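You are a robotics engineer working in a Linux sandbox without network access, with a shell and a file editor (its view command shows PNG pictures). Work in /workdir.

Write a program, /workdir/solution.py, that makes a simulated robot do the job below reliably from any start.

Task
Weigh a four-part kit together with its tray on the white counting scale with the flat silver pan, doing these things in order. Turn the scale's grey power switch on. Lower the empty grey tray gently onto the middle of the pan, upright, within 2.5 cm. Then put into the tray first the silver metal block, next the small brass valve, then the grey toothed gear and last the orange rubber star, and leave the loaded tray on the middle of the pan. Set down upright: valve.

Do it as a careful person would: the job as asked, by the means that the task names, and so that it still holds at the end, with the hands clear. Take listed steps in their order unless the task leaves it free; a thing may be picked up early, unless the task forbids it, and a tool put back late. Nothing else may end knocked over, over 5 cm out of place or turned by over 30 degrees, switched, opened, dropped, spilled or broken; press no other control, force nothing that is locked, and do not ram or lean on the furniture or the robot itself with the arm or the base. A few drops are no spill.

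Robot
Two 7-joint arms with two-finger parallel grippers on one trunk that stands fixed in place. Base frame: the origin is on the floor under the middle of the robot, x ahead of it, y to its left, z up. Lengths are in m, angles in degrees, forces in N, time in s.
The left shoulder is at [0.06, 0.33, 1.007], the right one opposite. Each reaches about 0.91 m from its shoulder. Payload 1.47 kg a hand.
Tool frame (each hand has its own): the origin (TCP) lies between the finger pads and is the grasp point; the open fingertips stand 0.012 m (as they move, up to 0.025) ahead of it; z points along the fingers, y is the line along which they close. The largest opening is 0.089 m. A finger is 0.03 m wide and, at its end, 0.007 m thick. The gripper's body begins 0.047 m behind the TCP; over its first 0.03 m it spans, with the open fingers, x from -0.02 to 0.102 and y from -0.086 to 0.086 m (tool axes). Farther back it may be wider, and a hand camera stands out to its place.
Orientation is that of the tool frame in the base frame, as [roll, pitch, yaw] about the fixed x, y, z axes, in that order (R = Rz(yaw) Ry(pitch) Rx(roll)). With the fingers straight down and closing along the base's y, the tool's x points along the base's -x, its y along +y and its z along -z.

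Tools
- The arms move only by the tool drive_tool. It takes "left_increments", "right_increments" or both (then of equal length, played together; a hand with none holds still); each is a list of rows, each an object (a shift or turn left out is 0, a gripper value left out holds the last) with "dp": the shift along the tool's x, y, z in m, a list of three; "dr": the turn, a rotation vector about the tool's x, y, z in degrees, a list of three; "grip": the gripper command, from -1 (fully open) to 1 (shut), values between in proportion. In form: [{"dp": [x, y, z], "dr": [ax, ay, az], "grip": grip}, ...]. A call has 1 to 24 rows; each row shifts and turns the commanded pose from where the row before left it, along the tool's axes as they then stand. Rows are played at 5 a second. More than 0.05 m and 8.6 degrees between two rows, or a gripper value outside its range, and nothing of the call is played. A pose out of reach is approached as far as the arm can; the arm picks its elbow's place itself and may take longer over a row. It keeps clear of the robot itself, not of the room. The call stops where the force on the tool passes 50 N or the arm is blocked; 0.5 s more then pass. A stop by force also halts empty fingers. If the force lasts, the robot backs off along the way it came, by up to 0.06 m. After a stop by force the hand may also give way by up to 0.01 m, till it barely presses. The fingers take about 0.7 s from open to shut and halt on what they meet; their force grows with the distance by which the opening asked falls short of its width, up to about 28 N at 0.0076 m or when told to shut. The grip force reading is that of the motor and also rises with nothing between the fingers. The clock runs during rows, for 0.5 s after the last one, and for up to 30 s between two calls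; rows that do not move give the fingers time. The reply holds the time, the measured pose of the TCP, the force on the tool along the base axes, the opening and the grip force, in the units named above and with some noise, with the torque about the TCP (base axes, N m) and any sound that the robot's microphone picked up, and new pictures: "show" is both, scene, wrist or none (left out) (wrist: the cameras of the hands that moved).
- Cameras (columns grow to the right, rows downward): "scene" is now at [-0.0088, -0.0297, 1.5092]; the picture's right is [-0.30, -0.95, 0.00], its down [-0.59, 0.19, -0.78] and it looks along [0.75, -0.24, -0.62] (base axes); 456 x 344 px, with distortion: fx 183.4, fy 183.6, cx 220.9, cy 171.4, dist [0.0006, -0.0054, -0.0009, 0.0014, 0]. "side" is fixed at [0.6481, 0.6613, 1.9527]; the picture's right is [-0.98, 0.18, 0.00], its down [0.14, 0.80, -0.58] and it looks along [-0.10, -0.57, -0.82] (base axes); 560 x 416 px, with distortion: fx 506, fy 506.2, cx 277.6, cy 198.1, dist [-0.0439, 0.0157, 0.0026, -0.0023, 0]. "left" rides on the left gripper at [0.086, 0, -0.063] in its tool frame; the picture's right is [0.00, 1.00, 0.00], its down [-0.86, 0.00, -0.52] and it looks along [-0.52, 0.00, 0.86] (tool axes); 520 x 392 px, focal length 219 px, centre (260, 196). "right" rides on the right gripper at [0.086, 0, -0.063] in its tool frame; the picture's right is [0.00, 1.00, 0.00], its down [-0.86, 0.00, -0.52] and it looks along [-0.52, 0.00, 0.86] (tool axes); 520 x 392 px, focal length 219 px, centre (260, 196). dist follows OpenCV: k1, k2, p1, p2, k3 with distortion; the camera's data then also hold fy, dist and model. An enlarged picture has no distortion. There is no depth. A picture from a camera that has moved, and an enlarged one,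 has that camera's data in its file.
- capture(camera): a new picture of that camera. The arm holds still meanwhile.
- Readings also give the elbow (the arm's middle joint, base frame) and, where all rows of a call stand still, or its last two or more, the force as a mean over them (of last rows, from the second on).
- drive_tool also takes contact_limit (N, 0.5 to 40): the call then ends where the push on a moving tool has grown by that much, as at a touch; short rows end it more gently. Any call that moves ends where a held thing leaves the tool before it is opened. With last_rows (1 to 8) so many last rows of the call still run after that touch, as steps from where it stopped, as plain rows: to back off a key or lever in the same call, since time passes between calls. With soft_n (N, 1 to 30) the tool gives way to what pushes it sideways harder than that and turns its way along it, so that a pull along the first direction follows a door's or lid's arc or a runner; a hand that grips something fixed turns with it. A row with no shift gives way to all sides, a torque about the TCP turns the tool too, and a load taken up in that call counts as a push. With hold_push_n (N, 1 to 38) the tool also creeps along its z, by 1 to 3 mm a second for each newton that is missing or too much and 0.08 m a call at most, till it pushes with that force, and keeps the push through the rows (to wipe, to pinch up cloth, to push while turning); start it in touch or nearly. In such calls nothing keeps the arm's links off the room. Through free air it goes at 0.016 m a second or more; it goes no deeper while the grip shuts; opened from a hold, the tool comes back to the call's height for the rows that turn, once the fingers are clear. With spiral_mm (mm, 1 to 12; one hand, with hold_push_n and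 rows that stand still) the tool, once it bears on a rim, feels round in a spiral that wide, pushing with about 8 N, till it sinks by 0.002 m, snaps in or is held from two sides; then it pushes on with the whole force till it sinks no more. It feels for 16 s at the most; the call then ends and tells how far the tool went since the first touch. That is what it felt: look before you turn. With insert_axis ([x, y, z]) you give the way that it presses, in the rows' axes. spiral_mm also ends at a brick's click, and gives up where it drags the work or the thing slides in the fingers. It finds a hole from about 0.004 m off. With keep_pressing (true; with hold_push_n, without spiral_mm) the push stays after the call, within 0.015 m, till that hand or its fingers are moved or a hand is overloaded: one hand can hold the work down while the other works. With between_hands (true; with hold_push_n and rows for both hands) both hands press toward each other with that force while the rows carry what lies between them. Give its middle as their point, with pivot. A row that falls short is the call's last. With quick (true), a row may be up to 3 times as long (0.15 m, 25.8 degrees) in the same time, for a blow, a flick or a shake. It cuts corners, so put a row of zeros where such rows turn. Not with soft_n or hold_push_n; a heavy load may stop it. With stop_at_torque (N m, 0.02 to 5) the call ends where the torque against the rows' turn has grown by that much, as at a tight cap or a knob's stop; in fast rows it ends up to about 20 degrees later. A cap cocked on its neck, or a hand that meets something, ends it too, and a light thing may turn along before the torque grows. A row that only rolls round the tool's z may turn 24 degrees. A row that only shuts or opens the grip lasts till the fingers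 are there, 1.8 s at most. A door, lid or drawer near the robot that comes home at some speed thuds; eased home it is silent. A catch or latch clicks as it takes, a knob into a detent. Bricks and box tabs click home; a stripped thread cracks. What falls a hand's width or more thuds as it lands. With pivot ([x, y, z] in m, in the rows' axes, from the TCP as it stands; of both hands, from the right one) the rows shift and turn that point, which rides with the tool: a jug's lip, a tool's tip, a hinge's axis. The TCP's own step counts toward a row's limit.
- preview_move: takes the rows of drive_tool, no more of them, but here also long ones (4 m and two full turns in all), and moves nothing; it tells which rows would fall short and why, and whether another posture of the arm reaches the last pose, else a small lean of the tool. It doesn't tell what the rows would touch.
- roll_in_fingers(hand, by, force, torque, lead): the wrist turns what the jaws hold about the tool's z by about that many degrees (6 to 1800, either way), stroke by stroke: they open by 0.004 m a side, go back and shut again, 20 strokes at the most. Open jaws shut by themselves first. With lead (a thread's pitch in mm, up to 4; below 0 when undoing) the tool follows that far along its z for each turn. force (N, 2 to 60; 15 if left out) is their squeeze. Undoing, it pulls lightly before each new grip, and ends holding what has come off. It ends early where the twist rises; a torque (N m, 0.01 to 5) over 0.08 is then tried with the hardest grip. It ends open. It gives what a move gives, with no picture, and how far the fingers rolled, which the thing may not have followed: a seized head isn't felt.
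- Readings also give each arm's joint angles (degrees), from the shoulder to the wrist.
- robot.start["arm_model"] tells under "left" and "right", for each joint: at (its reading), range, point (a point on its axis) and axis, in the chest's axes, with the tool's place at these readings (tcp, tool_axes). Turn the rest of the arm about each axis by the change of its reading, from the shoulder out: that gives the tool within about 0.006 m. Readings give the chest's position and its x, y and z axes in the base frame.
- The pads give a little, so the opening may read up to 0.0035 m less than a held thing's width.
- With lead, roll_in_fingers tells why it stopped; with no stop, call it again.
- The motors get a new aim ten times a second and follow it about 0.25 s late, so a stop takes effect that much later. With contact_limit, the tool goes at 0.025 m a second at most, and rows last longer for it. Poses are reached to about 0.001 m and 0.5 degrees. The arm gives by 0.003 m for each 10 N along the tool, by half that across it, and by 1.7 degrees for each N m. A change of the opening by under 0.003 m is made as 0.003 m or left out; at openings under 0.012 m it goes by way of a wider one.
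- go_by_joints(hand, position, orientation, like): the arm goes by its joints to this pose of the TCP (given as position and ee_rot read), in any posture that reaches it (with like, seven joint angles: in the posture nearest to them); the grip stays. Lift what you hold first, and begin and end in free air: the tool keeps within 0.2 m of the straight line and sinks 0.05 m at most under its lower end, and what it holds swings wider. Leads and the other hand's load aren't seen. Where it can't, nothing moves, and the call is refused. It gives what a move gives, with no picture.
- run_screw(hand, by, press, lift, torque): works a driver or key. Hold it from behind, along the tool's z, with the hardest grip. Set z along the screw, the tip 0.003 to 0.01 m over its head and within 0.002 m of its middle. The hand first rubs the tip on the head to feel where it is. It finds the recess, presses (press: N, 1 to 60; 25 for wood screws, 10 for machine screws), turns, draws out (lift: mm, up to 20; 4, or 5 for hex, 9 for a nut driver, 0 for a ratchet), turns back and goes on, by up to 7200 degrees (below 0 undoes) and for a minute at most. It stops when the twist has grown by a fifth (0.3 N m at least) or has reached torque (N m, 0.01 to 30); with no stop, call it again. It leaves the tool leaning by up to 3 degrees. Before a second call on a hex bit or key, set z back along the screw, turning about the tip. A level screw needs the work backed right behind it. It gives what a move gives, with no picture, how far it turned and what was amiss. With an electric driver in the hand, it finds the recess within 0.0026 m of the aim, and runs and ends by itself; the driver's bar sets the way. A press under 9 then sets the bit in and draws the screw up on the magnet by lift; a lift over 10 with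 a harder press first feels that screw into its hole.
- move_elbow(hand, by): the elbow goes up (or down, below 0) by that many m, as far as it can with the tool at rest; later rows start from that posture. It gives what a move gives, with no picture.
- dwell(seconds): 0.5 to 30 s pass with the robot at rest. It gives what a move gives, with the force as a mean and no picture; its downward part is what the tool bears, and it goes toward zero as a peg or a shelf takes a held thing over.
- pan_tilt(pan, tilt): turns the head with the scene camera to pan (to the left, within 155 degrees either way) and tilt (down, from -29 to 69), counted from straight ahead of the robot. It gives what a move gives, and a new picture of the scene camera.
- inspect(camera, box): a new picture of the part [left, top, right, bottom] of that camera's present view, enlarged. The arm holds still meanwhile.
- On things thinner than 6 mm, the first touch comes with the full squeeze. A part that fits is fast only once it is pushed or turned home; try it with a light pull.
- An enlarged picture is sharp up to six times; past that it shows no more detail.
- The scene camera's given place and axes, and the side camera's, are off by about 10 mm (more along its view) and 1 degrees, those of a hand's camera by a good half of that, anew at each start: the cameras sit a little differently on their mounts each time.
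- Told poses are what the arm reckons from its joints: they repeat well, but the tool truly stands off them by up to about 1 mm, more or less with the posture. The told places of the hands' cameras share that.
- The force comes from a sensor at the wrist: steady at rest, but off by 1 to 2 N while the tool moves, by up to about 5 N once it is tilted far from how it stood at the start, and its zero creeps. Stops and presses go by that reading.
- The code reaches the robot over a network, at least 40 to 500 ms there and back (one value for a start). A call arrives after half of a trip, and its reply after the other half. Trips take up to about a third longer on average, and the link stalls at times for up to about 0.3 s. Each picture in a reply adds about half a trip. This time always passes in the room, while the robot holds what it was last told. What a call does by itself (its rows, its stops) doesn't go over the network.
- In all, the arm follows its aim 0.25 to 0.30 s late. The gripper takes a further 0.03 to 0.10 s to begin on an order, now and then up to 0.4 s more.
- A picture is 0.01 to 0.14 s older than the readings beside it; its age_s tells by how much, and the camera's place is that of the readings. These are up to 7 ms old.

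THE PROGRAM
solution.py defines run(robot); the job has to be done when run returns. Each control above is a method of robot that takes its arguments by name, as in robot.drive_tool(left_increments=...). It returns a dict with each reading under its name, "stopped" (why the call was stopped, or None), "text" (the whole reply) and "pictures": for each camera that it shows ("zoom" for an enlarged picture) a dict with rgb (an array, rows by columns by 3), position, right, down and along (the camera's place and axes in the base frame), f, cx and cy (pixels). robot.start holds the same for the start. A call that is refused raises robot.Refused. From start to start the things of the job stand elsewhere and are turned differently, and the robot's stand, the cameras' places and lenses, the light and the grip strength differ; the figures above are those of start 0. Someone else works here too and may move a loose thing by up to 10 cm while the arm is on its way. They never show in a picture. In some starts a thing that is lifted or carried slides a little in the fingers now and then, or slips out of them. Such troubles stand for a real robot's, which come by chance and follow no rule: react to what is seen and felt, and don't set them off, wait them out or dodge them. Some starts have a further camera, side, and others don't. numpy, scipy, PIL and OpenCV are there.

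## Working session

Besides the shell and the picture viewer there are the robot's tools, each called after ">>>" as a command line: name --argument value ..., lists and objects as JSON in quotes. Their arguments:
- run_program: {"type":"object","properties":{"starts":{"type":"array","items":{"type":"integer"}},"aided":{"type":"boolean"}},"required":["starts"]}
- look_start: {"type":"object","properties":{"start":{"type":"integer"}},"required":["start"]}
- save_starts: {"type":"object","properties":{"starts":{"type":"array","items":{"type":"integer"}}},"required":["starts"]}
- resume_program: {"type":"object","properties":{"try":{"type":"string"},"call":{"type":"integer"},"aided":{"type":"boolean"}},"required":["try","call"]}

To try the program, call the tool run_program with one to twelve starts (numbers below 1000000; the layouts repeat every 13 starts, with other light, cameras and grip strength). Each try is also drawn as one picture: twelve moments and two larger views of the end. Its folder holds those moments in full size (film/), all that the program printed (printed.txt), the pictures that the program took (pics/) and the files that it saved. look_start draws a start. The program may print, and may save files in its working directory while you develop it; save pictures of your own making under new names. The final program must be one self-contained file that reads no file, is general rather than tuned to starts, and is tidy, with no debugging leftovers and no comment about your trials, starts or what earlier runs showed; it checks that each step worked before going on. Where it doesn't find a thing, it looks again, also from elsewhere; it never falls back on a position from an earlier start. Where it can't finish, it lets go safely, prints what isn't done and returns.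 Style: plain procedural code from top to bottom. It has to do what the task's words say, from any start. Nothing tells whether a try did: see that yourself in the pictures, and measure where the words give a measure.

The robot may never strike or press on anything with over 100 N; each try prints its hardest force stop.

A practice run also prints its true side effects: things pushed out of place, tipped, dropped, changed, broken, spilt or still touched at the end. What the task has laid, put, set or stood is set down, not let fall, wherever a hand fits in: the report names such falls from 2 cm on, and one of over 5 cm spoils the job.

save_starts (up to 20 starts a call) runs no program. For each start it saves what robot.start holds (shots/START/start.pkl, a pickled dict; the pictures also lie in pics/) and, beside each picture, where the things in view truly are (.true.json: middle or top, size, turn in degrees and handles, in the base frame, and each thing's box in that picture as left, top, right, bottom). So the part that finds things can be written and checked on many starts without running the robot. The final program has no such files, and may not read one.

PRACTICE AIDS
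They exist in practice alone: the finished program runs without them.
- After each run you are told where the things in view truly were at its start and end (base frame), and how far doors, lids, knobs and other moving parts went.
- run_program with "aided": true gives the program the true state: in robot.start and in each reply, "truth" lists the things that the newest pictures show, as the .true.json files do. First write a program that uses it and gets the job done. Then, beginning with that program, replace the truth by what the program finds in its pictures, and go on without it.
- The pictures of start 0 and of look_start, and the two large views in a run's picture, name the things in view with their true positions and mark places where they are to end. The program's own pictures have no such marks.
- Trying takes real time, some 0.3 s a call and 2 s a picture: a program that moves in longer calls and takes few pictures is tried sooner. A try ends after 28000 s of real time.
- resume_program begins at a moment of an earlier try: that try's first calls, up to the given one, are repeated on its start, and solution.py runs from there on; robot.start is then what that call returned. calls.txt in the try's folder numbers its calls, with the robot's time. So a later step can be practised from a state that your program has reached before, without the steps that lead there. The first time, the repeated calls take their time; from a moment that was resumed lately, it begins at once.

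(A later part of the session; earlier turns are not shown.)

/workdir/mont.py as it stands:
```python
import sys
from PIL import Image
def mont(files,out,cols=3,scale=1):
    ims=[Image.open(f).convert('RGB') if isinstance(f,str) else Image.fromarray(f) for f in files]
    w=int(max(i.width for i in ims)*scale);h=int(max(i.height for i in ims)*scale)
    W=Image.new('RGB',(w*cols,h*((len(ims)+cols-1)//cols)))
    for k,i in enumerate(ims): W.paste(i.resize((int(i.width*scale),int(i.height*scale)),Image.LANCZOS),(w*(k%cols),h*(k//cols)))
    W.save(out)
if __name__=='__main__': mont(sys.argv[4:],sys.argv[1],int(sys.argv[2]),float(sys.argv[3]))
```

View /workdir/v/m.png

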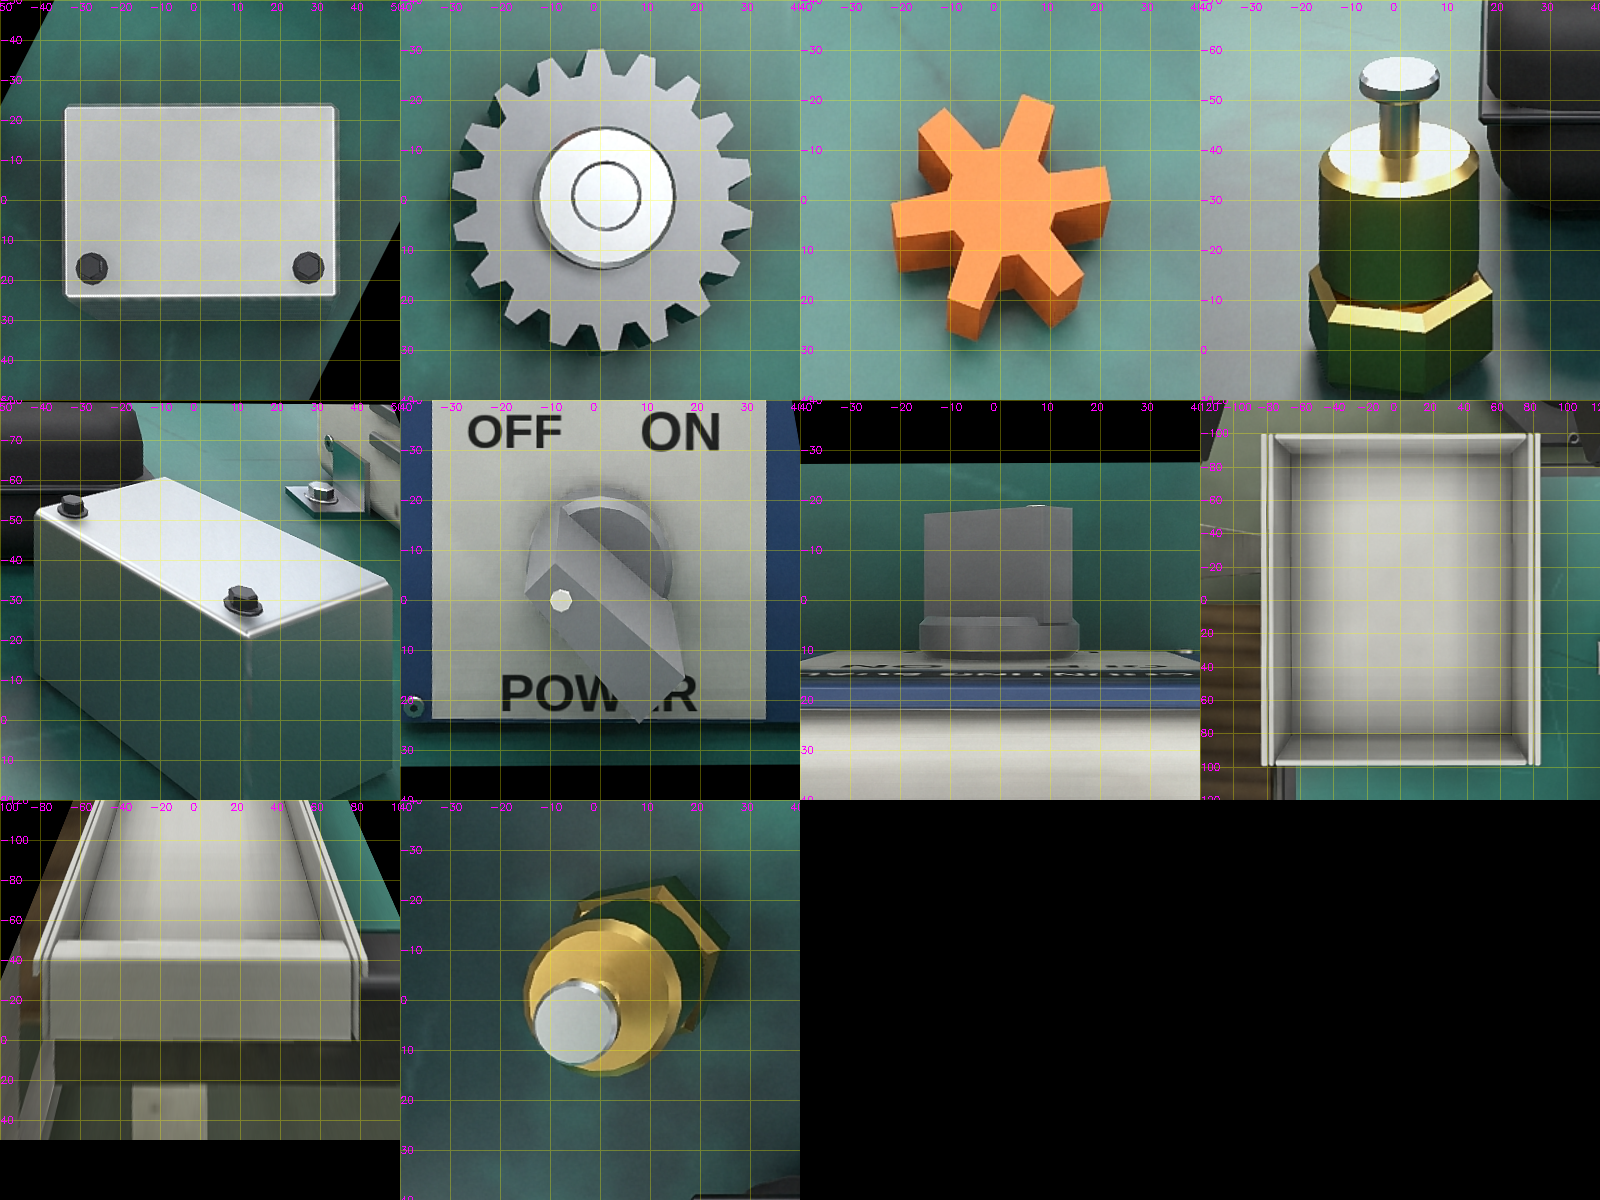

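```bash
cd /workdir
mkdir -p src; cat > src/1_shapes.py <<'E'
"""Weigh a four-part kit with its tray on the counting scale.

Lengths are in m and angles in degrees. Things are found by matching their outlines in the hand
cameras' pictures, and every move is checked against simple solids of what was found.
"""
import itertools
from collections import namedtuple

import cv2
import numpy as np
from scipy.optimize import least_squares
from scipy.spatial.transform import Rotation

HANDS = ("left", "right")
KIT = ("block", "valve", "gear", "star")
SHOULDER = {"left": np.array([0.06, 0.33, 1.007]), "right": np.array([0.06, -0.33, 1.007])}
UP = np.array([0.0, 0.0, 1.0])
BENCH = 0.8             # height of the work top
TRAVEL = BENCH + 0.22   # lowest height of a hand on its way
PAN = 0.126             # top of the pan above the bench
TRAY_FLOOR = 0.004
WIDEST = 0.0887         # the gripper's largest opening

Place = namedtuple("Place", "shape at yaw")     # `at` is the middle of the thing's foot
Grip = namedtuple("Grip", "yaws width low high offset", defaults=[(0.0, 0.0)])

now = {}        # the newest readings
world = {}      # the Place of each thing as it was last seen


class Trouble(Exception):
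    """A step of the job cannot be finished."""


# ---------------------------------------------------------------- what the things are like

def rectangle(half_x, half_y, x=0.0, y=0.0):
    return np.array([(1, 1), (-1, 1), (-1, -1), (1, -1)]) * (half_x, half_y) + (x, y)


def wheel(count, corners):
    """An outline made of `count` repeats of corners given as (angle, radius)."""
    angle, radius = np.array([(360 * k / count + a, r) for k in range(count) for a, r in corners]).T
    return radius[:, None] * np.column_stack([np.cos(np.radians(angle)), np.sin(np.radians(angle))])


def circle(radius, x=0.0, y=0.0):
    return wheel(24, [(0, radius)]) + (x, y)


def cuboid(length, width, height):
    """The block as it lies on one of its faces."""
    return dict(solids=[(0, 0, length / 2, width / 2, 0, height)], repeat=180,
                outlines=[(height, rectangle(length / 2 - 0.0005, width / 2 - 0.0005))],
                grips=[Grip((0, 180), width, height - 0.036, height),
                       Grip((90, 270), length, height - 0.036, height)])


ANY_YAW = tuple(range(0, 360, 10))

# solids: upright prisms (x, y, half length, half width, added radius, top).
# outlines: level edges (height, corners). repeat: the turn after which the outlines look the same.
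# grips: the tool's yaws, the width held and the heights between which the pads may bear.
SHAPES = {
    "scale": dict(
        solids=[(0, 0, 0.132, 0.148, 0.01, 0.112), (0, 0, 0.12, 0.14, 0, PAN),
                (-0.148, -0.025, 0.002, 0.035, 0.008, 0.052)],
        outlines=[(PAN, rectangle(0.118, 0.138))], repeat=180),
    "tester": dict(
        solids=[(0.01, 0, 0.15, 0.19, 0, 0.116), (0, 0, 0.042, 0.165, 0, 0.35),
                (0, 0, 0.01, 0.01, 0.055, 0.46), (-0.15, 0.075, 0.02, 0.05, 0, 0.06)],
        outlines=[(0.116, rectangle(0.07, 0.09))], repeat=180),
    "silencer": dict(
        solids=[(0, 0, 0.04, 0.03, 0.015, 0.06)],
        outlines=[(0.03, rectangle(0.052, 0.042))], repeat=180),
    "tray": dict(
        solids=[(x, 0, 0.002, 0.08, 0, 0.04) for x in (-0.098, 0.098)]
        + [(0, y, 0.1, 0.004, 0, 0.04) for y in (-0.08, 0.08)],
        outlines=[(0.04, rectangle(0.1, 0.083)), (0.04, rectangle(0.096, 0.076))], repeat=180,
        grips=[Grip((90, 270), 0.004, 0.009, 0.04, (x, 0)) for x in (-0.098, 0.098)]
        + [Grip((0, 180), 0.004, 0.009, 0.04, (0, y)) for y in (-0.078, 0.078)]),
    "block": cuboid(0.07, 0.05, 0.045),
    "valve": dict(
        solids=[(0, 0, 0, 0, 0.019, 0.04), (0, 0, 0, 0, 0.008, 0.058)],
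        outlines=[(0.039, circle(0.0155)), (0.055, circle(0.008))], repeat=0,
        grips=[Grip(ANY_YAW, 0.032, 0.016, 0.04)]),
    "gear": dict(
        solids=[(0, 0, 0, 0, 0.03, 0.018)],
        outlines=[(0.012, wheel(18, [(-7, 0.0243), (-2.8, 0.0298), (2.8, 0.0298), (7, 0.0243)])),
                  (0.017, circle(0.0138))], repeat=20,
        grips=[Grip(ANY_YAW, 0.059, 0.0025, 0.012)]),
    "star": dict(
        solids=[(0, 0, 0, 0, 0.022, 0.014)],
        outlines=[(0.014, wheel(6, [(-19, 0.011), (-9, 0.022), (9, 0.022), (19, 0.011)]))], repeat=60,
        grips=[Grip(tuple(y + d for y in range(0, 360, 60) for d in (-10, 0, 10)),
                    0.041, 0.0025, 0.014)]),
}

# The power switch in the scale's frame: where its axis meets the front panel, and its blade.
SWITCH = np.array([-0.142, 0.103, 0.043])
BLADE = Grip((0, 180), 0.009, 0.011, 0.03)
OFF, ON = -45, 45

# Where each part goes by preference, away from the shoulder that brings it and to that side.
TRAY_SPOTS = {"block": (0.05, 0.022), "valve": (0.035, -0.04), "gear": (-0.04, 0.024),
              "star": (-0.05, -0.036)}


def turn(axis, angle):
    return Rotation.from_euler(axis, angle, degrees=True).as_matrix()


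def wrap(angle):
    return (angle + 180) % 360 - 180


def heading(vector):
    return np.degrees(np.arctan2(vector[..., 1], vector[..., 0]))


def on(place, local):
    """Points given in a thing's own frame, in the base frame."""
    return place.at + np.asarray(local, float) @ turn("z", place.yaw).T


def within(place, points):
    """Points given in the base frame, in a thing's own frame."""
    return (points - place.at) @ turn("z", place.yaw)


def distance_to(points, places):
    """How far each point is from the nearest solid. The solids reach down without end, so a
    point that is clear of them can be reached from straight above."""
    nearest = np.ones(points.shape[:-1], np.float32)
    for place in places:
        local = within(place, points.reshape(-1, 3)).astype(np.float32).T
        for x, y, half_x, half_y, radius, top in SHAPES[place.shape]["solids"]:
            dx, dy, dz = abs(local[0] - x) - half_x, abs(local[1] - y) - half_y, local[2] - top
            side = np.hypot(dx.clip(0), dy.clip(0)) + np.maximum(dx, dy).clip(None, 0) - radius
            gap = np.hypot(side.clip(0), dz.clip(0)) + np.maximum(side, dz).clip(None, 0)
            nearest = np.minimum(nearest, gap.reshape(nearest.shape))
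    return nearest


def others(*names):
    return [place for name, place in world.items() if name not in names]


E
cat > src/2_motion.py <<'E'
# ---------------------------------------------------------------- the hand and the arm

def tool_axes(yaw, lean=0.0):
    """Fingers down with the camera's side toward `yaw`, then leant so that they point that way."""
    return turn("z", yaw) @ turn("y", -lean) @ np.diag([1.0, -1.0, -1.0])


def fingertip(opening):
    """How far the fingertips stand ahead of the TCP; they swing on links as they close."""
    return np.sqrt(0.055 ** 2 - (opening / 2 - 0.0089) ** 2) - 0.03


def lattice(xs, ys, zs):
    return np.array(list(itertools.product(xs, ys, zs)), float)


def hand_points(opening):
    """Points on the gripper's skin, in the tool frame."""
    tip, half = fingertip(opening), opening / 2
    across = np.linspace(-0.016, 0.016, 5)
    knuckle = np.linspace((half + 0.018, tip - 0.04), (0.053 + 0.37 * opening, tip - 0.071), 5)
    one_side = [lattice(across, [half, half + 0.007], [tip]),
                lattice(across[::2], [half + 0.013], tip - np.array([0.01, 0.02, 0.03, 0.04])),
                lattice(across[::4], [half], tip - np.array([0.012, 0.025, 0.04])),
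                [(x, y, z) for x in (-0.007, 0.007) for y, z in knuckle]]
    for z in np.linspace(-0.047, -0.15, 6):
        thick = np.interp(-z, (0.047, 0.15), (0.023, 0.038))
        one_side += [lattice([-thick, thick], [0.008, 0.025, 0.042], [z]), lattice([0], [0.052], [z])]
    one_side += [lattice([0], [0.008, 0.028], [-0.047]),
                 lattice([-0.057], [0.015], [-0.08, -0.1, -0.125]),
                 [(x, 0.014, z) for x, z in ((0.078, -0.076), (0.095, -0.061), (0.108, -0.083))]]
    points = np.vstack(one_side)
    return np.vstack([points, points * (1, -1, 1)])


def arm_line(hand, at, axes):
    """The wrist's joint centre, and points along the wrist and the forearm with the elbow up."""
    z = axes[..., 2]
    neck = at - 0.247 * z
    inward = SHOULDER[hand] + 0.25 * UP - neck
    inward = inward - z * (inward * z).sum(-1, keepdims=True)
    wrist = neck + 0.076 * inward / np.linalg.norm(inward, axis=-1, keepdims=True)
    elbow = (wrist + SHOULDER[hand]) / 2 + 0.1 * UP
    line = [at - 0.19 * z, neck] + [wrist + k * (elbow - wrist) for k in (0, 0.2, 0.4, 0.6)]
    return wrist, np.stack(line, -2)


def in_reach(hand, at, axes):
    """A quick estimate; the robot's own preview has the last word."""
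    stretch = np.linalg.norm(arm_line(hand, at, axes)[0] - SHOULDER[hand], axis=-1)
    return (stretch < 0.638) & (stretch > 0.17) & (abs(twist(hand, at, axes)) < 160)


def twist(hand, at, axes):
    """The tool's yaw counted from the arm's direction, which is about what the last joint reads."""
    yaw = np.arctan2(axes[..., 1, 0] + axes[..., 0, 1], axes[..., 0, 0] - axes[..., 1, 1])
    return wrap(np.degrees(yaw) - heading(at - SHOULDER[hand]))


def clearance(hand, at, axes, points, places):
    """The least gap between the things and the arm with these tool points, for each pose."""
    gap = distance_to(at[..., None, :] + points @ np.swapaxes(axes, -1, -2), places).min(-1)
    thickness = np.array([0.042, 0.046, 0.06, 0.06, 0.06, 0.06])
    return np.minimum(gap, (distance_to(arm_line(hand, at, axes)[1], places) - thickness).min(-1))


# ---------------------------------------------------------------- moving

def ask(robot, control, **arguments):
    reply = getattr(robot, control)(**arguments)
    now.update(reply)
    return reply


def pose(hand):
    return np.array(now[hand + "_position"]), turn("xyz", now[hand + "_ee_rot"])


def opening_of(hand):
    return now[hand + "_opening"]


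def rows_through(start, poses, step, swing):
    rows = []
    for (at, axes), (next_at, next_axes) in zip([start] + poses, poses):
        spin = Rotation.from_matrix(axes.T @ next_axes).as_rotvec(degrees=True)
        count = int(max(np.linalg.norm(next_at - at) / step, np.linalg.norm(spin) / swing)) + 1
        for k in range(count):
            here = axes @ Rotation.from_rotvec(spin * k / count, degrees=True).as_matrix()
            rows.append({"dp": ((next_at - at) @ here / count).tolist(), "dr": (spin / count).tolist()})
    return rows


def drive(robot, hand, poses, step=0.045, swing=8.0, **options):
    """Goes through the poses in straight lines. Returns why it was stopped, or None."""
    rows = rows_through(pose(hand), poses, step, swing) + [{"dp": [0, 0, 0]}] * 2
    for first in range(0, len(rows), 24):
        reply = ask(robot, "drive_tool", **{hand + "_increments": rows[first:first + 24]}, **options)
        if reply["stopped"]:
            return reply["stopped"]
    return None


def shift(robot, hand, by, step=0.02, **options):
    at, axes = pose(hand)
    return drive(robot, hand, [(at + by, axes)], step, **options)


def set_fingers(robot, hand, opening):
    command = float(np.clip(1 - 2 * opening / WIDEST, -1, 1))
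    ask(robot, "drive_tool", **{hand + "_increments": [{"grip": command}] * 2})


def playable(robot, hand, poses):
    """Whether the arm can follow these poses from where it is."""
    rows = rows_through(pose(hand), poses, 2.0, 100.0)
    try:
        return "fall short" not in robot.preview_move(**{hand + "_increments": rows})["text"]
    except robot.Refused:
        return False


def between(hand, start, goal, count):
    """Poses on the straight line to the goal, turning the way round that the last joint allows."""
    ends = []
    for at, axes in (start, goal):
        angle = twist(hand, at, axes)
        if np.array_equal(at, pose(hand)[0]):
            joint = now[hand + "_joint angles"][6] * (1 if hand == "left" else -1)
            angle = joint + wrap(angle - joint)
        yaw = angle + heading(at - SHOULDER[hand])
        tilt = Rotation.from_matrix(tool_axes(yaw).T @ axes).as_rotvec()
        ends.append(np.r_[at, yaw, tilt])
    return [(p[:3], tool_axes(p[3]) @ Rotation.from_rotvec(p[4:]).as_matrix())
            for p in np.linspace(*ends, count + 1)[1:]]


def raised(start):
    at, axes = start
    return np.array([at[0], at[1], max(at[2], TRAVEL)]), axes


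def route(hand, start, goal, points, places):
    """Poses from start up, across and down to the goal, drawing in toward the robot where
    something tall is in the way. None if there is no such way."""
    first, last = raised(start), raised(goal)
    halfway_at, halfway_axes = between(hand, first, last, 2)[0]
    inward = (SHOULDER[hand] - halfway_at) * (1, 1, 0)
    for pull in (0, 0.2, 0.4):
        via = (halfway_at + pull * inward, halfway_axes)
        at, axes = map(np.array, zip(*between(hand, first, via, 12), *between(hand, via, last, 12)))
        gaps = clearance(hand, at, axes, points, places)
        if gaps.min() > min(0.02, gaps[0] - 0.001, gaps[-1] - 0.001):
            return [first] + between(hand, first, via, 2) + between(hand, via, last, 2) + [goal]
    return None


def way_to(hand, goal):
    return route(hand, pose(hand), goal, hand_points(WIDEST), others())


def park(robot, hand):
    """Takes the hand up and out to its own side."""
    side = 1 if hand == "left" else -1
    goal = (SHOULDER[hand] + (0.22, 0.2 * side, 0.17), tool_axes(20 * side))
    if np.linalg.norm(pose(hand)[0] - goal[0]) > 0.03:
        drive(robot, hand, way_to(hand, goal) or [raised(pose(hand))])


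def make_way_for(robot, hand):
    park(robot, "right" if hand == "left" else "left")


E
cat > ex5.py <<'E'
def from_truth(r):
    for t in r['truth']:
        n={'valve block':'block','poppet valve':'valve','hardened pump gear':'gear','coupling spider':'star','counting tray':'tray'}.get(t['name'])
        if n and 'centre' in t: world[n]=Place(n,np.array(t['centre'][:2]+[t['foot_top_z'][0]]),t['yaw']+(90 if n=='tray' else 0))
        if t['name']=='scale pan' and 'top' in t:
            s=world['scale']=Place('scale',np.array(t['top'][:2]+[.8]),t['yaw']+90)
            world['tester']=Place('tester',on(s,(.04,.66,0)),s.yaw); world['silencer']=Place('silencer',on(s,(.16,.32,0)),s.yaw+90)
def hold_offset(grip, lean):
    tip = fingertip(grip.width)
    pad = lattice(np.linspace(-0.015, 0.015, 16), [0], tip - np.linspace(0, 0.03, 16)) @ tool_axes(0, lean).T
    height = grip.low - pad[:, 2].min()
    return np.array([-pad[pad[:, 2] + height <= grip.high, 0].mean(), 0, height])
def switch_pose(angle,yaw,lean,back=0):
    s=world['scale'];F=turn('z',s.yaw)@turn('x',angle)@turn('y',-90)
    return on(s,SWITCH)+F@turn('z',yaw)@(hold_offset(BLADE,lean)+back*UP),F@tool_axes(yaw,lean)
def rep(h,t=''): print(t,now['clock'],now['stopped'],now[h+'_position'],now[h+'_ee_rot'],now[h+'_ft_force'],now[h+'_moment'],now[h+'_opening'],now[h+'_finger_force'],[l for l in now['text'].split('\n') if 'sound' in l or 'hear' in l or 'click' in l])
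def sw(robot):
    r=robot.capture(camera='side'); return [t['now'] for t in r['truth'] if t['name']=='counting scale power switch']
def run(robot):
    now.update(robot.start);from_truth(robot.start)
    park(robot,'right');park(robot,'left');print(now['left_joint angles'],now['right_joint angles'])
    h='left'
    for hh in HANDS:
      for yaw,lean in((0,-15),(0,-30),(0,-40),(180,45),(180,60)):
        w=way_to(hh,switch_pose(OFF,yaw,lean,.035));P=[switch_pose(a,yaw,lean) for a in range(-45,46,15)]
        at,ax=map(np.array,zip(*P))
        print(hh,yaw,lean,clearance(hh,at,ax,hand_points(.03),others()).round(3),(at[:,None]+hand_points(.03)@ax.transpose(0,2,1))[...,2].min().round(3),in_reach(hh,at,ax).all(),w and playable(robot,hh,w+P))
    yaw,lean=0,-35
    set_fingers(robot,h,.03)
    print(drive(robot,h,way_to(h,switch_pose(OFF,yaw,lean,.035))))
    print(drive(robot,h,[switch_pose(OFF,yaw,lean)],.005,contact_limit=5));rep(h)
    set_fingers(robot,h,0);rep(h,'shut')
    for a in (-35,-20,-5,10):
        drive(robot,h,[switch_pose(a,yaw,lean)],swing=4);rep(h,a);print(sw(robot))
    set_fingers(robot,h,.03);rep(h,'open');print(sw(robot))
    set_fingers(robot,h,0)
    for a in (25,):
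        drive(robot,h,[switch_pose(a,yaw,lean)],swing=4);rep(h,a);print(sw(robot))
    set_fingers(robot,h,.03);rep(h,'open');print(sw(robot))
    set_fingers(robot,h,0)
    for a in (38,45,50):
        drive(robot,h,[switch_pose(a,yaw,lean)],swing=4);rep(h,a);print(sw(robot))
    set_fingers(robot,h,.03);rep(h,'open');print(sw(robot))
    drive(robot,h,[switch_pose(50,yaw,lean,.04)],.01)
    drive(robot,h,way_to(h,(on(world['scale'],(-.26,.05,.12)),tool_axes(world['scale'].yaw,65))))
    robot.capture(camera=h)
    park(robot,h)
    h='right';T=world['tray'];g=SHAPES['tray']['grips'][0];ax=tool_axes(T.yaw-90)
    at=on(T,(*g.offset,0))+turn('z',T.yaw-90)@hold_offset(g,0)
    set_fingers(robot,h,.03);drive(robot,h,way_to(h,(at+.05*UP,ax)));rep(h)
    drive(robot,h,[(at,ax)],.005,contact_limit=5);set_fingers(robot,h,0);rep(h,'shut')
    shift(robot,h,.02*UP,.005);rep(h,'up');print([t for t in robot.capture(camera='side')['truth'] if 'tray' in t['name']])
    shift(robot,h,.17*UP,.02);rep(h,'up')
    goal=on(world['scale'],(*g.offset,PAN))+turn('z',T.yaw-90)@hold_offset(g,0)
    drive(robot,h,[(goal+.06*UP,ax),(goal+.025*UP,ax)],.02);rep(h);print([t for t in robot.capture(camera='side')['truth'] if 'tray' in t['name']]);print(goal)
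    drive(robot,h,[(goal-.01*UP,ax)],.002,contact_limit=4);rep(h);print(now['text'][:200])
    set_fingers(robot,h,.025);rep(h);shift(robot,h,.08*UP);robot.capture(camera=h)
E
cat src/1_shapes.py src/2_motion.py ex5.py > solution.py
```

```text
(no output)
```

>>> run_program --starts '[0]' --aided true

```text
start 0: the program ran to its end; ended at 91 s after 59 calls; force stops 0; side effects: none; picture: runs/007_start0/film.png
truly, at the start (base frame, m): counting scale power switch middle [0.526, 0.003, 0.843], turned to 0.0 degrees (shut 0.0, open 90.0); counting tray middle [0.533, -0.415, 0.82], turned -90.0 degrees; scale pan top [0.68, -0.1, 0.926], turned -90.0 degrees; valve block middle [0.722, 0.265, 0.822], turned 153.0 degrees; counting tray top [0.533, -0.415, 0.804], turned -90.0 degrees; poppet valve middle [0.749, 0.143, 0.82], turned -168.0 degrees; hardened pump gear middle [0.621, 0.274, 0.809], turned 180.0 degrees; coupling spider middle [0.517, 0.237, 0.807], turned 91.0 degrees; counting scale tare button middle [0.529, -0.095, 0.84], slid to -0.0 (shut 0.0, open 0.004); counting scale sample button middle [0.529, -0.155, 0.84], slid to -0.0 (shut 0.0, open 0.004); scale pan middle [0.68, -0.1, 0.921], slid to -0.0 (shut 0.0, open 0.005)
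truly, at the end (base frame, m): counting scale power switch middle [0.526, 0.004, 0.843], turned to 90.0 degrees (shut 0.0, open 90.0); counting tray middle [0.679, -0.099, 0.946], turned -90.0 degrees; scale pan top [0.68, -0.1, 0.926], turned -90.0 degrees; valve block middle [0.722, 0.265, 0.822], turned 153.0 degrees; counting tray top [0.679, -0.099, 0.93], turned -90.0 degrees; poppet valve middle [0.749, 0.143, 0.82], turned -168.0 degrees; hardened pump gear middle [0.621, 0.274, 0.809], turned 180.0 degrees; coupling spider middle [0.517, 0.237, 0.807], turned 91.0 degrees; scale pan middle [0.68, -0.1, 0.921], slid to 0.0001 (shut 0.0, open 0.005); counting scale tare button middle [0.529, -0.095, 0.84], slid to -0.0 (shut 0.0, open 0.004); counting scale sample button middle [0.529, -0.155, 0.84], slid to -0.0 (shut 0.0, open 0.004); poppet stem middle [0.749, 0.143, 0.854], slid to -0.0 (shut 0.0, open 0.008); coils drawer middle [0.633, 0.1, 0.659], slid to 0.0 (shut 0.0, open 0.359); air decay tester test button middle [0.569, 0.605, 0.841], slid to -0.0 (shut 0.0, open 0.004); air decay tester sealing pad middle [0.72, 0.56, 1.06], slid to 0.0 (shut 0.0, open 0.08)
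truly, parts that move: counting scale power switch turns from 0 (shut) to 90 (open) degrees: 0 at the start, 0 to 90 on the way, 90 at the end; counting scale tare button slides from 0 (shut) to 4 (open) mm: -0 at the start, -0 to -0 on the way, -0 at the end; counting scale sample button slides from 0 (shut) to 4 (open) mm: -0 at the start, -0 to -0 on the way, -0 at the end; scale pan slides from 0 (shut) to 5 (open) mm: -0 at the start, -0 to 0.1 on the way, 0.1 at the end; air decay tester sealing pad slides from 0 (shut) to 80 (open) mm: 0 at the start, 0 to 0 on the way, 0 at the end; air decay tester test button slides from 0 (shut) to 4 (open) mm: -0 at the start, -0 to -0 on the way, -0 at the end; coils drawer slides from 0 (shut) to 359 (open) mm: 0 at the start, 0 to 0 on the way, 0 at the end; poppet stem slides from 0 (shut) to 8 (open) mm: -0 at the start, -0 to -0 on the way, -0 at the end
0.4983, 0.002, 0.849] [-162.7, -53.4, -14.1] [-0.5, 0.2, 0.2] [-0.06, -0.03, -0.05] 0.0296 0.0 []
[57.8]
25 40.9 None [0.498, 0.0009, 0.8488] [-140.9, -48.2, -31.1] [7.2, -5.1, -6.0] [-0.11, 0.01, -0.19] 0.0119 28.1 []
[73.1]
open 42.7 None [0.498, 0.0009, 0.8488] [-141.0, -48.3, -31.1] [-0.4, 0.2, 0.0] [-0.06, -0.05, -0.05] 0.0296 0.0 []
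[73.0]
38 46.2 None [0.4981, -0.0002, 0.8484] [-126.4, -39.9, -41.2] [5.4, -3.0, -6.1] [-0.08, -0.08, -0.23] 0.0119 27.7 []
[86.5]
45 47.9 None [0.4981, -0.0016, 0.8475] [-119.6, -35.9, -45.2] [5.9, -2.6, -4.8] [-0.28, -0.02, -0.08] 0.0119 28.0 ['heard: click']
[90.0]
50 49.5 None [0.4982, -0.0031, 0.8468] [-116.6, -32.6, -46.8] [6.3, -5.4, -1.2] [-0.73, -0.17, 0.1] 0.0119 27.6 []
[90.0]
open 51.3 None [0.4982, -0.0031, 0.8468] [-116.6, -32.7, -46.8] [-0.1, 0.1, 0.1] [-0.05, -0.04, -0.02] 0.0296 0.0 []
[90.0]
 68.4 None [0.4354, -0.4153, 0.8836] [179.9, -0.2, -89.9] [0.4, 0.1, 0.2] [-0.02, 0.07, 0.0] 0.0296 0.2 []
shut 73.1 None [0.4355, -0.4153, 0.8338] [-179.9, 0.3, -90.3] [0.5, -0.1, 0.2] [-0.09, 0.04, -0.06] 0.0041 25.9 []
up 75.2 None [0.4349, -0.4156, 0.8539] [179.9, 0.2, -90.3] [0.0, 0.2, -1.9] [-0.02, 0.18, -0.01] 0.0041 25.3 []
[{'name': 'counting tray', 'centre': [0.533, -0.416, 0.839], 'size': [0.16, 0.2, 0.04], 'yaw': -90.0, 'tilt': 1, 'foot_top_z': [0.818, 0.86]}, {'name': 'counting tray', 'top': [0.533, -0.416, 0.823], 'size': [0.144, 0.184], 'yaw': -90.0}]
up 78.2 None [0.4346, -0.4153, 1.0244] [179.8, 0.1, -90.4] [0.3, 0.1, -1.8] [-0.02, 0.22, 0.0] 0.0041 26.7 []
 83.3 None [0.5816, -0.0992, 0.9848] [-179.7, -0.1, -89.5] [0.0, 0.1, -1.8] [-0.02, 0.19, 0.01] 0.0041 25.6 []
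[{'name': 'counting tray', 'centre': [0.679, -0.098, 0.971], 'size': [0.16, 0.2, 0.04], 'yaw': -89.0, 'tilt': 0, 'foot_top_z': [0.95, 0.992]}, {'name': 'counting tray', 'top': [0.679, -0.098, 0.955], 'size': [0.144, 0.184], 'yaw': -89.0}]
[ 0.582      -0.1         0.95956547]
 87.2 stopped in row 16 (right hand): the force on the tool changed by as much as was asked; the commanded pose now lies on the row's line, as far along as the tool got [0.5813, -0.0994, 0.9598] [-179.8, 0.2, -90.0] [0.1, 0.0, -1.2] [0.0, 0.13, 0.02] 0.0041 24.9 []
clock: 87.2
left_position: [0.289, 0.4996, 1.1644]
left_ee_rot: [179.5, -3.8, 19.0]
left_ft_force: [-0.2, -0.2, 0.3]
left_moment: [0.04, -0.02, 0.01]
left_opening: 0.0296
left_finger_force: 0.2
left_j
 88.5 None [0.5814, -0.0994, 0.9599] [-179.8, 0.2, -90.0] [0.1, 0.0, 0.2] [0.0, 0.03, 0.01] 0.0249 0.1 []
```

```bash
cd /workdir; cat runs/007_start0/printed.txt | cut -c1-260; ls runs/007_start0/pics | grep png | tail -5
```

```text
[-10.3, -32.7, -19.5, 109.2, -10.6, 101.9, -9.1] [-7.8, -33.2, -20.8, 109.1, -11.5, 102.3, -7.9]
left 0 -15 [0.011 0.011 0.011 0.011 0.011 0.011 0.011] 0.804 True True
left 0 -30 [0.011 0.011 0.011 0.011 0.011 0.011 0.011] 0.812 True True
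left 0 -40 [0.01 0.01 0.01 0.01 0.01 0.01 0.01] 0.812 True True
left 180 45 [0.01 0.01 0.01 0.01 0.01 0.01 0.01] 0.812 False True
left 180 60 [0.01 0.01 0.01 0.01 0.01 0.01 0.01] 0.812 True True
right 0 -15 [0.011 0.011 0.011 0.011 0.011 0.011 0.011] 0.804 True True
right 0 -30 [0.011 0.011 0.011 0.011 0.011 0.011 0.011] 0.812 True True
right 0 -40 [0.01 0.01 0.01 0.01 0.01 0.01 0.01] 0.812 True True
right 180 45 [0.01 0.01 0.01 0.01 0.01 0.01 0.01] 0.812 False True
right 180 60 [0.01 0.01 0.01 0.01 0.01 0.01 0.01] 0.812 True True
None
None
 26.3 None [0.499, 0.0071, 0.8466] [119.8, -35.5, 45.2] [-0.5, 0.0, 0.3] [-0.02, 0.04, 0.02] 0.0296 0.1 []
shut 27.8 None [0.4989, 0.0067, 0.8468] [119.7, -35.4, 45.2] [-0.5, -1.0, 0.7] [-0.04, 0.18, 0.05] 0.0119 27.9 []
-35 29.4 None [0.4989, 0.0059, 0.8478] [129.7, -42.1, 39.1] [1.6, -3.8, -1.4] [-0.06, -0.03, 0.08] 0.0119 28.3 []
[11.6]
-20 31.5 None [0.4985, 0.0047, 0.8484] [147.3, -50.4, 26.2] [3.8, -4.4, -3.4] [-0.03, -0.02, 0.06] 0.0119 27.3 []
[26.5]
-5 33.5 None [0.4984, 0.0035, 0.8487] [171.0, -54.7, 7.2] [5.2, -5.5, -4.3] [-0.07, -0.13, -0.14] 0.0119 28.2 []
[41.8]
10 35.5 None [0.4983, 0.0021, 0.849] [-162.7, -53.5, -14.0] [7.1, -5.4, -6.4] [-0.11, -0.14, -0.2] 0.0119 28.1 []
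[57.7]
open 37.4 None [0.4983, 0.002, 0.849] [-162.7, -53.4, -14.1] [-0.5, 0.2, 0.2] [-0.06, -0.03, -0.05] 0.0296 0.0 []
[57.8]
25 40.9 None [0.498, 0.0009, 0.8488] [-140.9, -48.2, -31.1] [7.2, -5.1, -6.0] [-0.11, 0.01, -0.19] 0.0119 28.1 []
[73.1]
open 42.7 None [0.498, 0.0009, 0.8488] [-141.0, -48.3, -31.1] [-0.4, 0.2, 0.0] [-0.06, -0.05, -0.05] 0.0296 0.0 []
[73.0]
38 46.2 None [0.4981, -0.0002, 0.8484] [-126.4, -39.9, -41.2] [5.4, -3.0, -6.1] [-0.08, -0.08, -0.23] 0.0119 27.7 []
[86.5]
45 47.9 None [0.4981, -0.0016, 0.8475] [-119.6, -35.9, -45.2] [5.9, -2.6, -4.8] [-0.28, -0.02, -0.08] 0.0119 28.0 ['heard: click']
[90.0]
50 49.5 None [0.4982, -0.0031, 0.8468] [-116.6, -32.6, -46.8] [6.3, -5.4, -1.2] [-0.73, -0.17, 0.1] 0.0119 27.6 []
[90.0]
open 51.3 None [0.4982, -0.0031, 0.8468] [-116.6, -32.7, -46.8] [-0.1, 0.1, 0.1] [-0.05, -0.04, -0.02] 0.0296 0.0 []
[90.0]
 68.4 None [0.4354, -0.4153, 0.8836] [179.9, -0.2, -89.9] [0.4, 0.1, 0.2] [-0.02, 0.07, 0.0] 0.0296 0.2 []
shut 73.1 None [0.4355, -0.4153, 0.8338] [-179.9, 0.3, -90.3] [0.5, -0.1, 0.2] [-0.09, 0.04, -0.06] 0.0041 25.9 []
up 75.2 None [0.4349, -0.4156, 0.8539] [179.9, 0.2, -90.3] [0.0, 0.2, -1.9] [-0.02, 0.18, -0.01] 0.0041 25.3 []
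[{'name': 'counting tray', 'centre': [0.533, -0.416, 0.839], 'size': [0.16, 0.2, 0.04], 'yaw': -90.0, 'tilt': 1, 'foot_top_z': [0.818, 0.86]}, {'name': 'counting tray', 'top': [0.533, -0.416, 0.823], 'size': [0.144, 0.184], 'yaw': -90.0}]
up 78.2 None [0.4346, -0.4153, 1.0244] [179.8, 0.1, -90.4] [0.3, 0.1, -1.8] [-0.02, 0.22, 0.0] 0.0041 26.7 []
 83.3 None [0.5816, -0.0992, 0.9848] [-179.7, -0.1, -89.5] [0.0, 0.1, -1.8] [-0.02, 0.19, 0.01] 0.0041 25.6 []
[{'name': 'counting tray', 'centre': [0.679, -0.098, 0.971], 'size': [0.16, 0.2, 0.04], 'yaw': -89.0, 'tilt': 0, 'foot_top_z': [0.95, 0.992]}, {'name': 'counting tray', 'top': [0.679, -0.098, 0.955], 'size': [0.144, 0.184], 'yaw': -89.0}]
[ 0.582      -0.1         0.95956547]
 87.2 stopped in row 16 (right hand): the force on the tool changed by as much as was asked; the commanded pose now lies on the row's line, as far along as the tool got [0.5813, -0.0994, 0.9598] [-179.8, 0.2, -90.0] [0.1, 0.0, -1.2] [0.0, 0.13, 0.02] 0.0041 24
clock: 87.2
left_position: [0.289, 0.4996, 1.1644]
left_ee_rot: [179.5, -3.8, 19.0]
left_ft_force: [-0.2, -0.2, 0.3]
left_moment: [0.04, -0.02, 0.01]
left_opening: 0.0296
left_finger_force: 0.2
left_j
 88.5 None [0.5814, -0.0994, 0.9599] [-179.8, 0.2, -90.0] [0.1, 0.0, 0.2] [0.0, 0.03, 0.01] 0.0249 0.1 []
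051_side.png
055_left.png
064_side.png
069_side.png
074_right.png
```

```bash
cd /workdir
cd runs/007_start0/pics; python3 ../../../mont.py ../../../v/m.png 2 1 055_left.png 074_right.png
```

```text
(no output)
```

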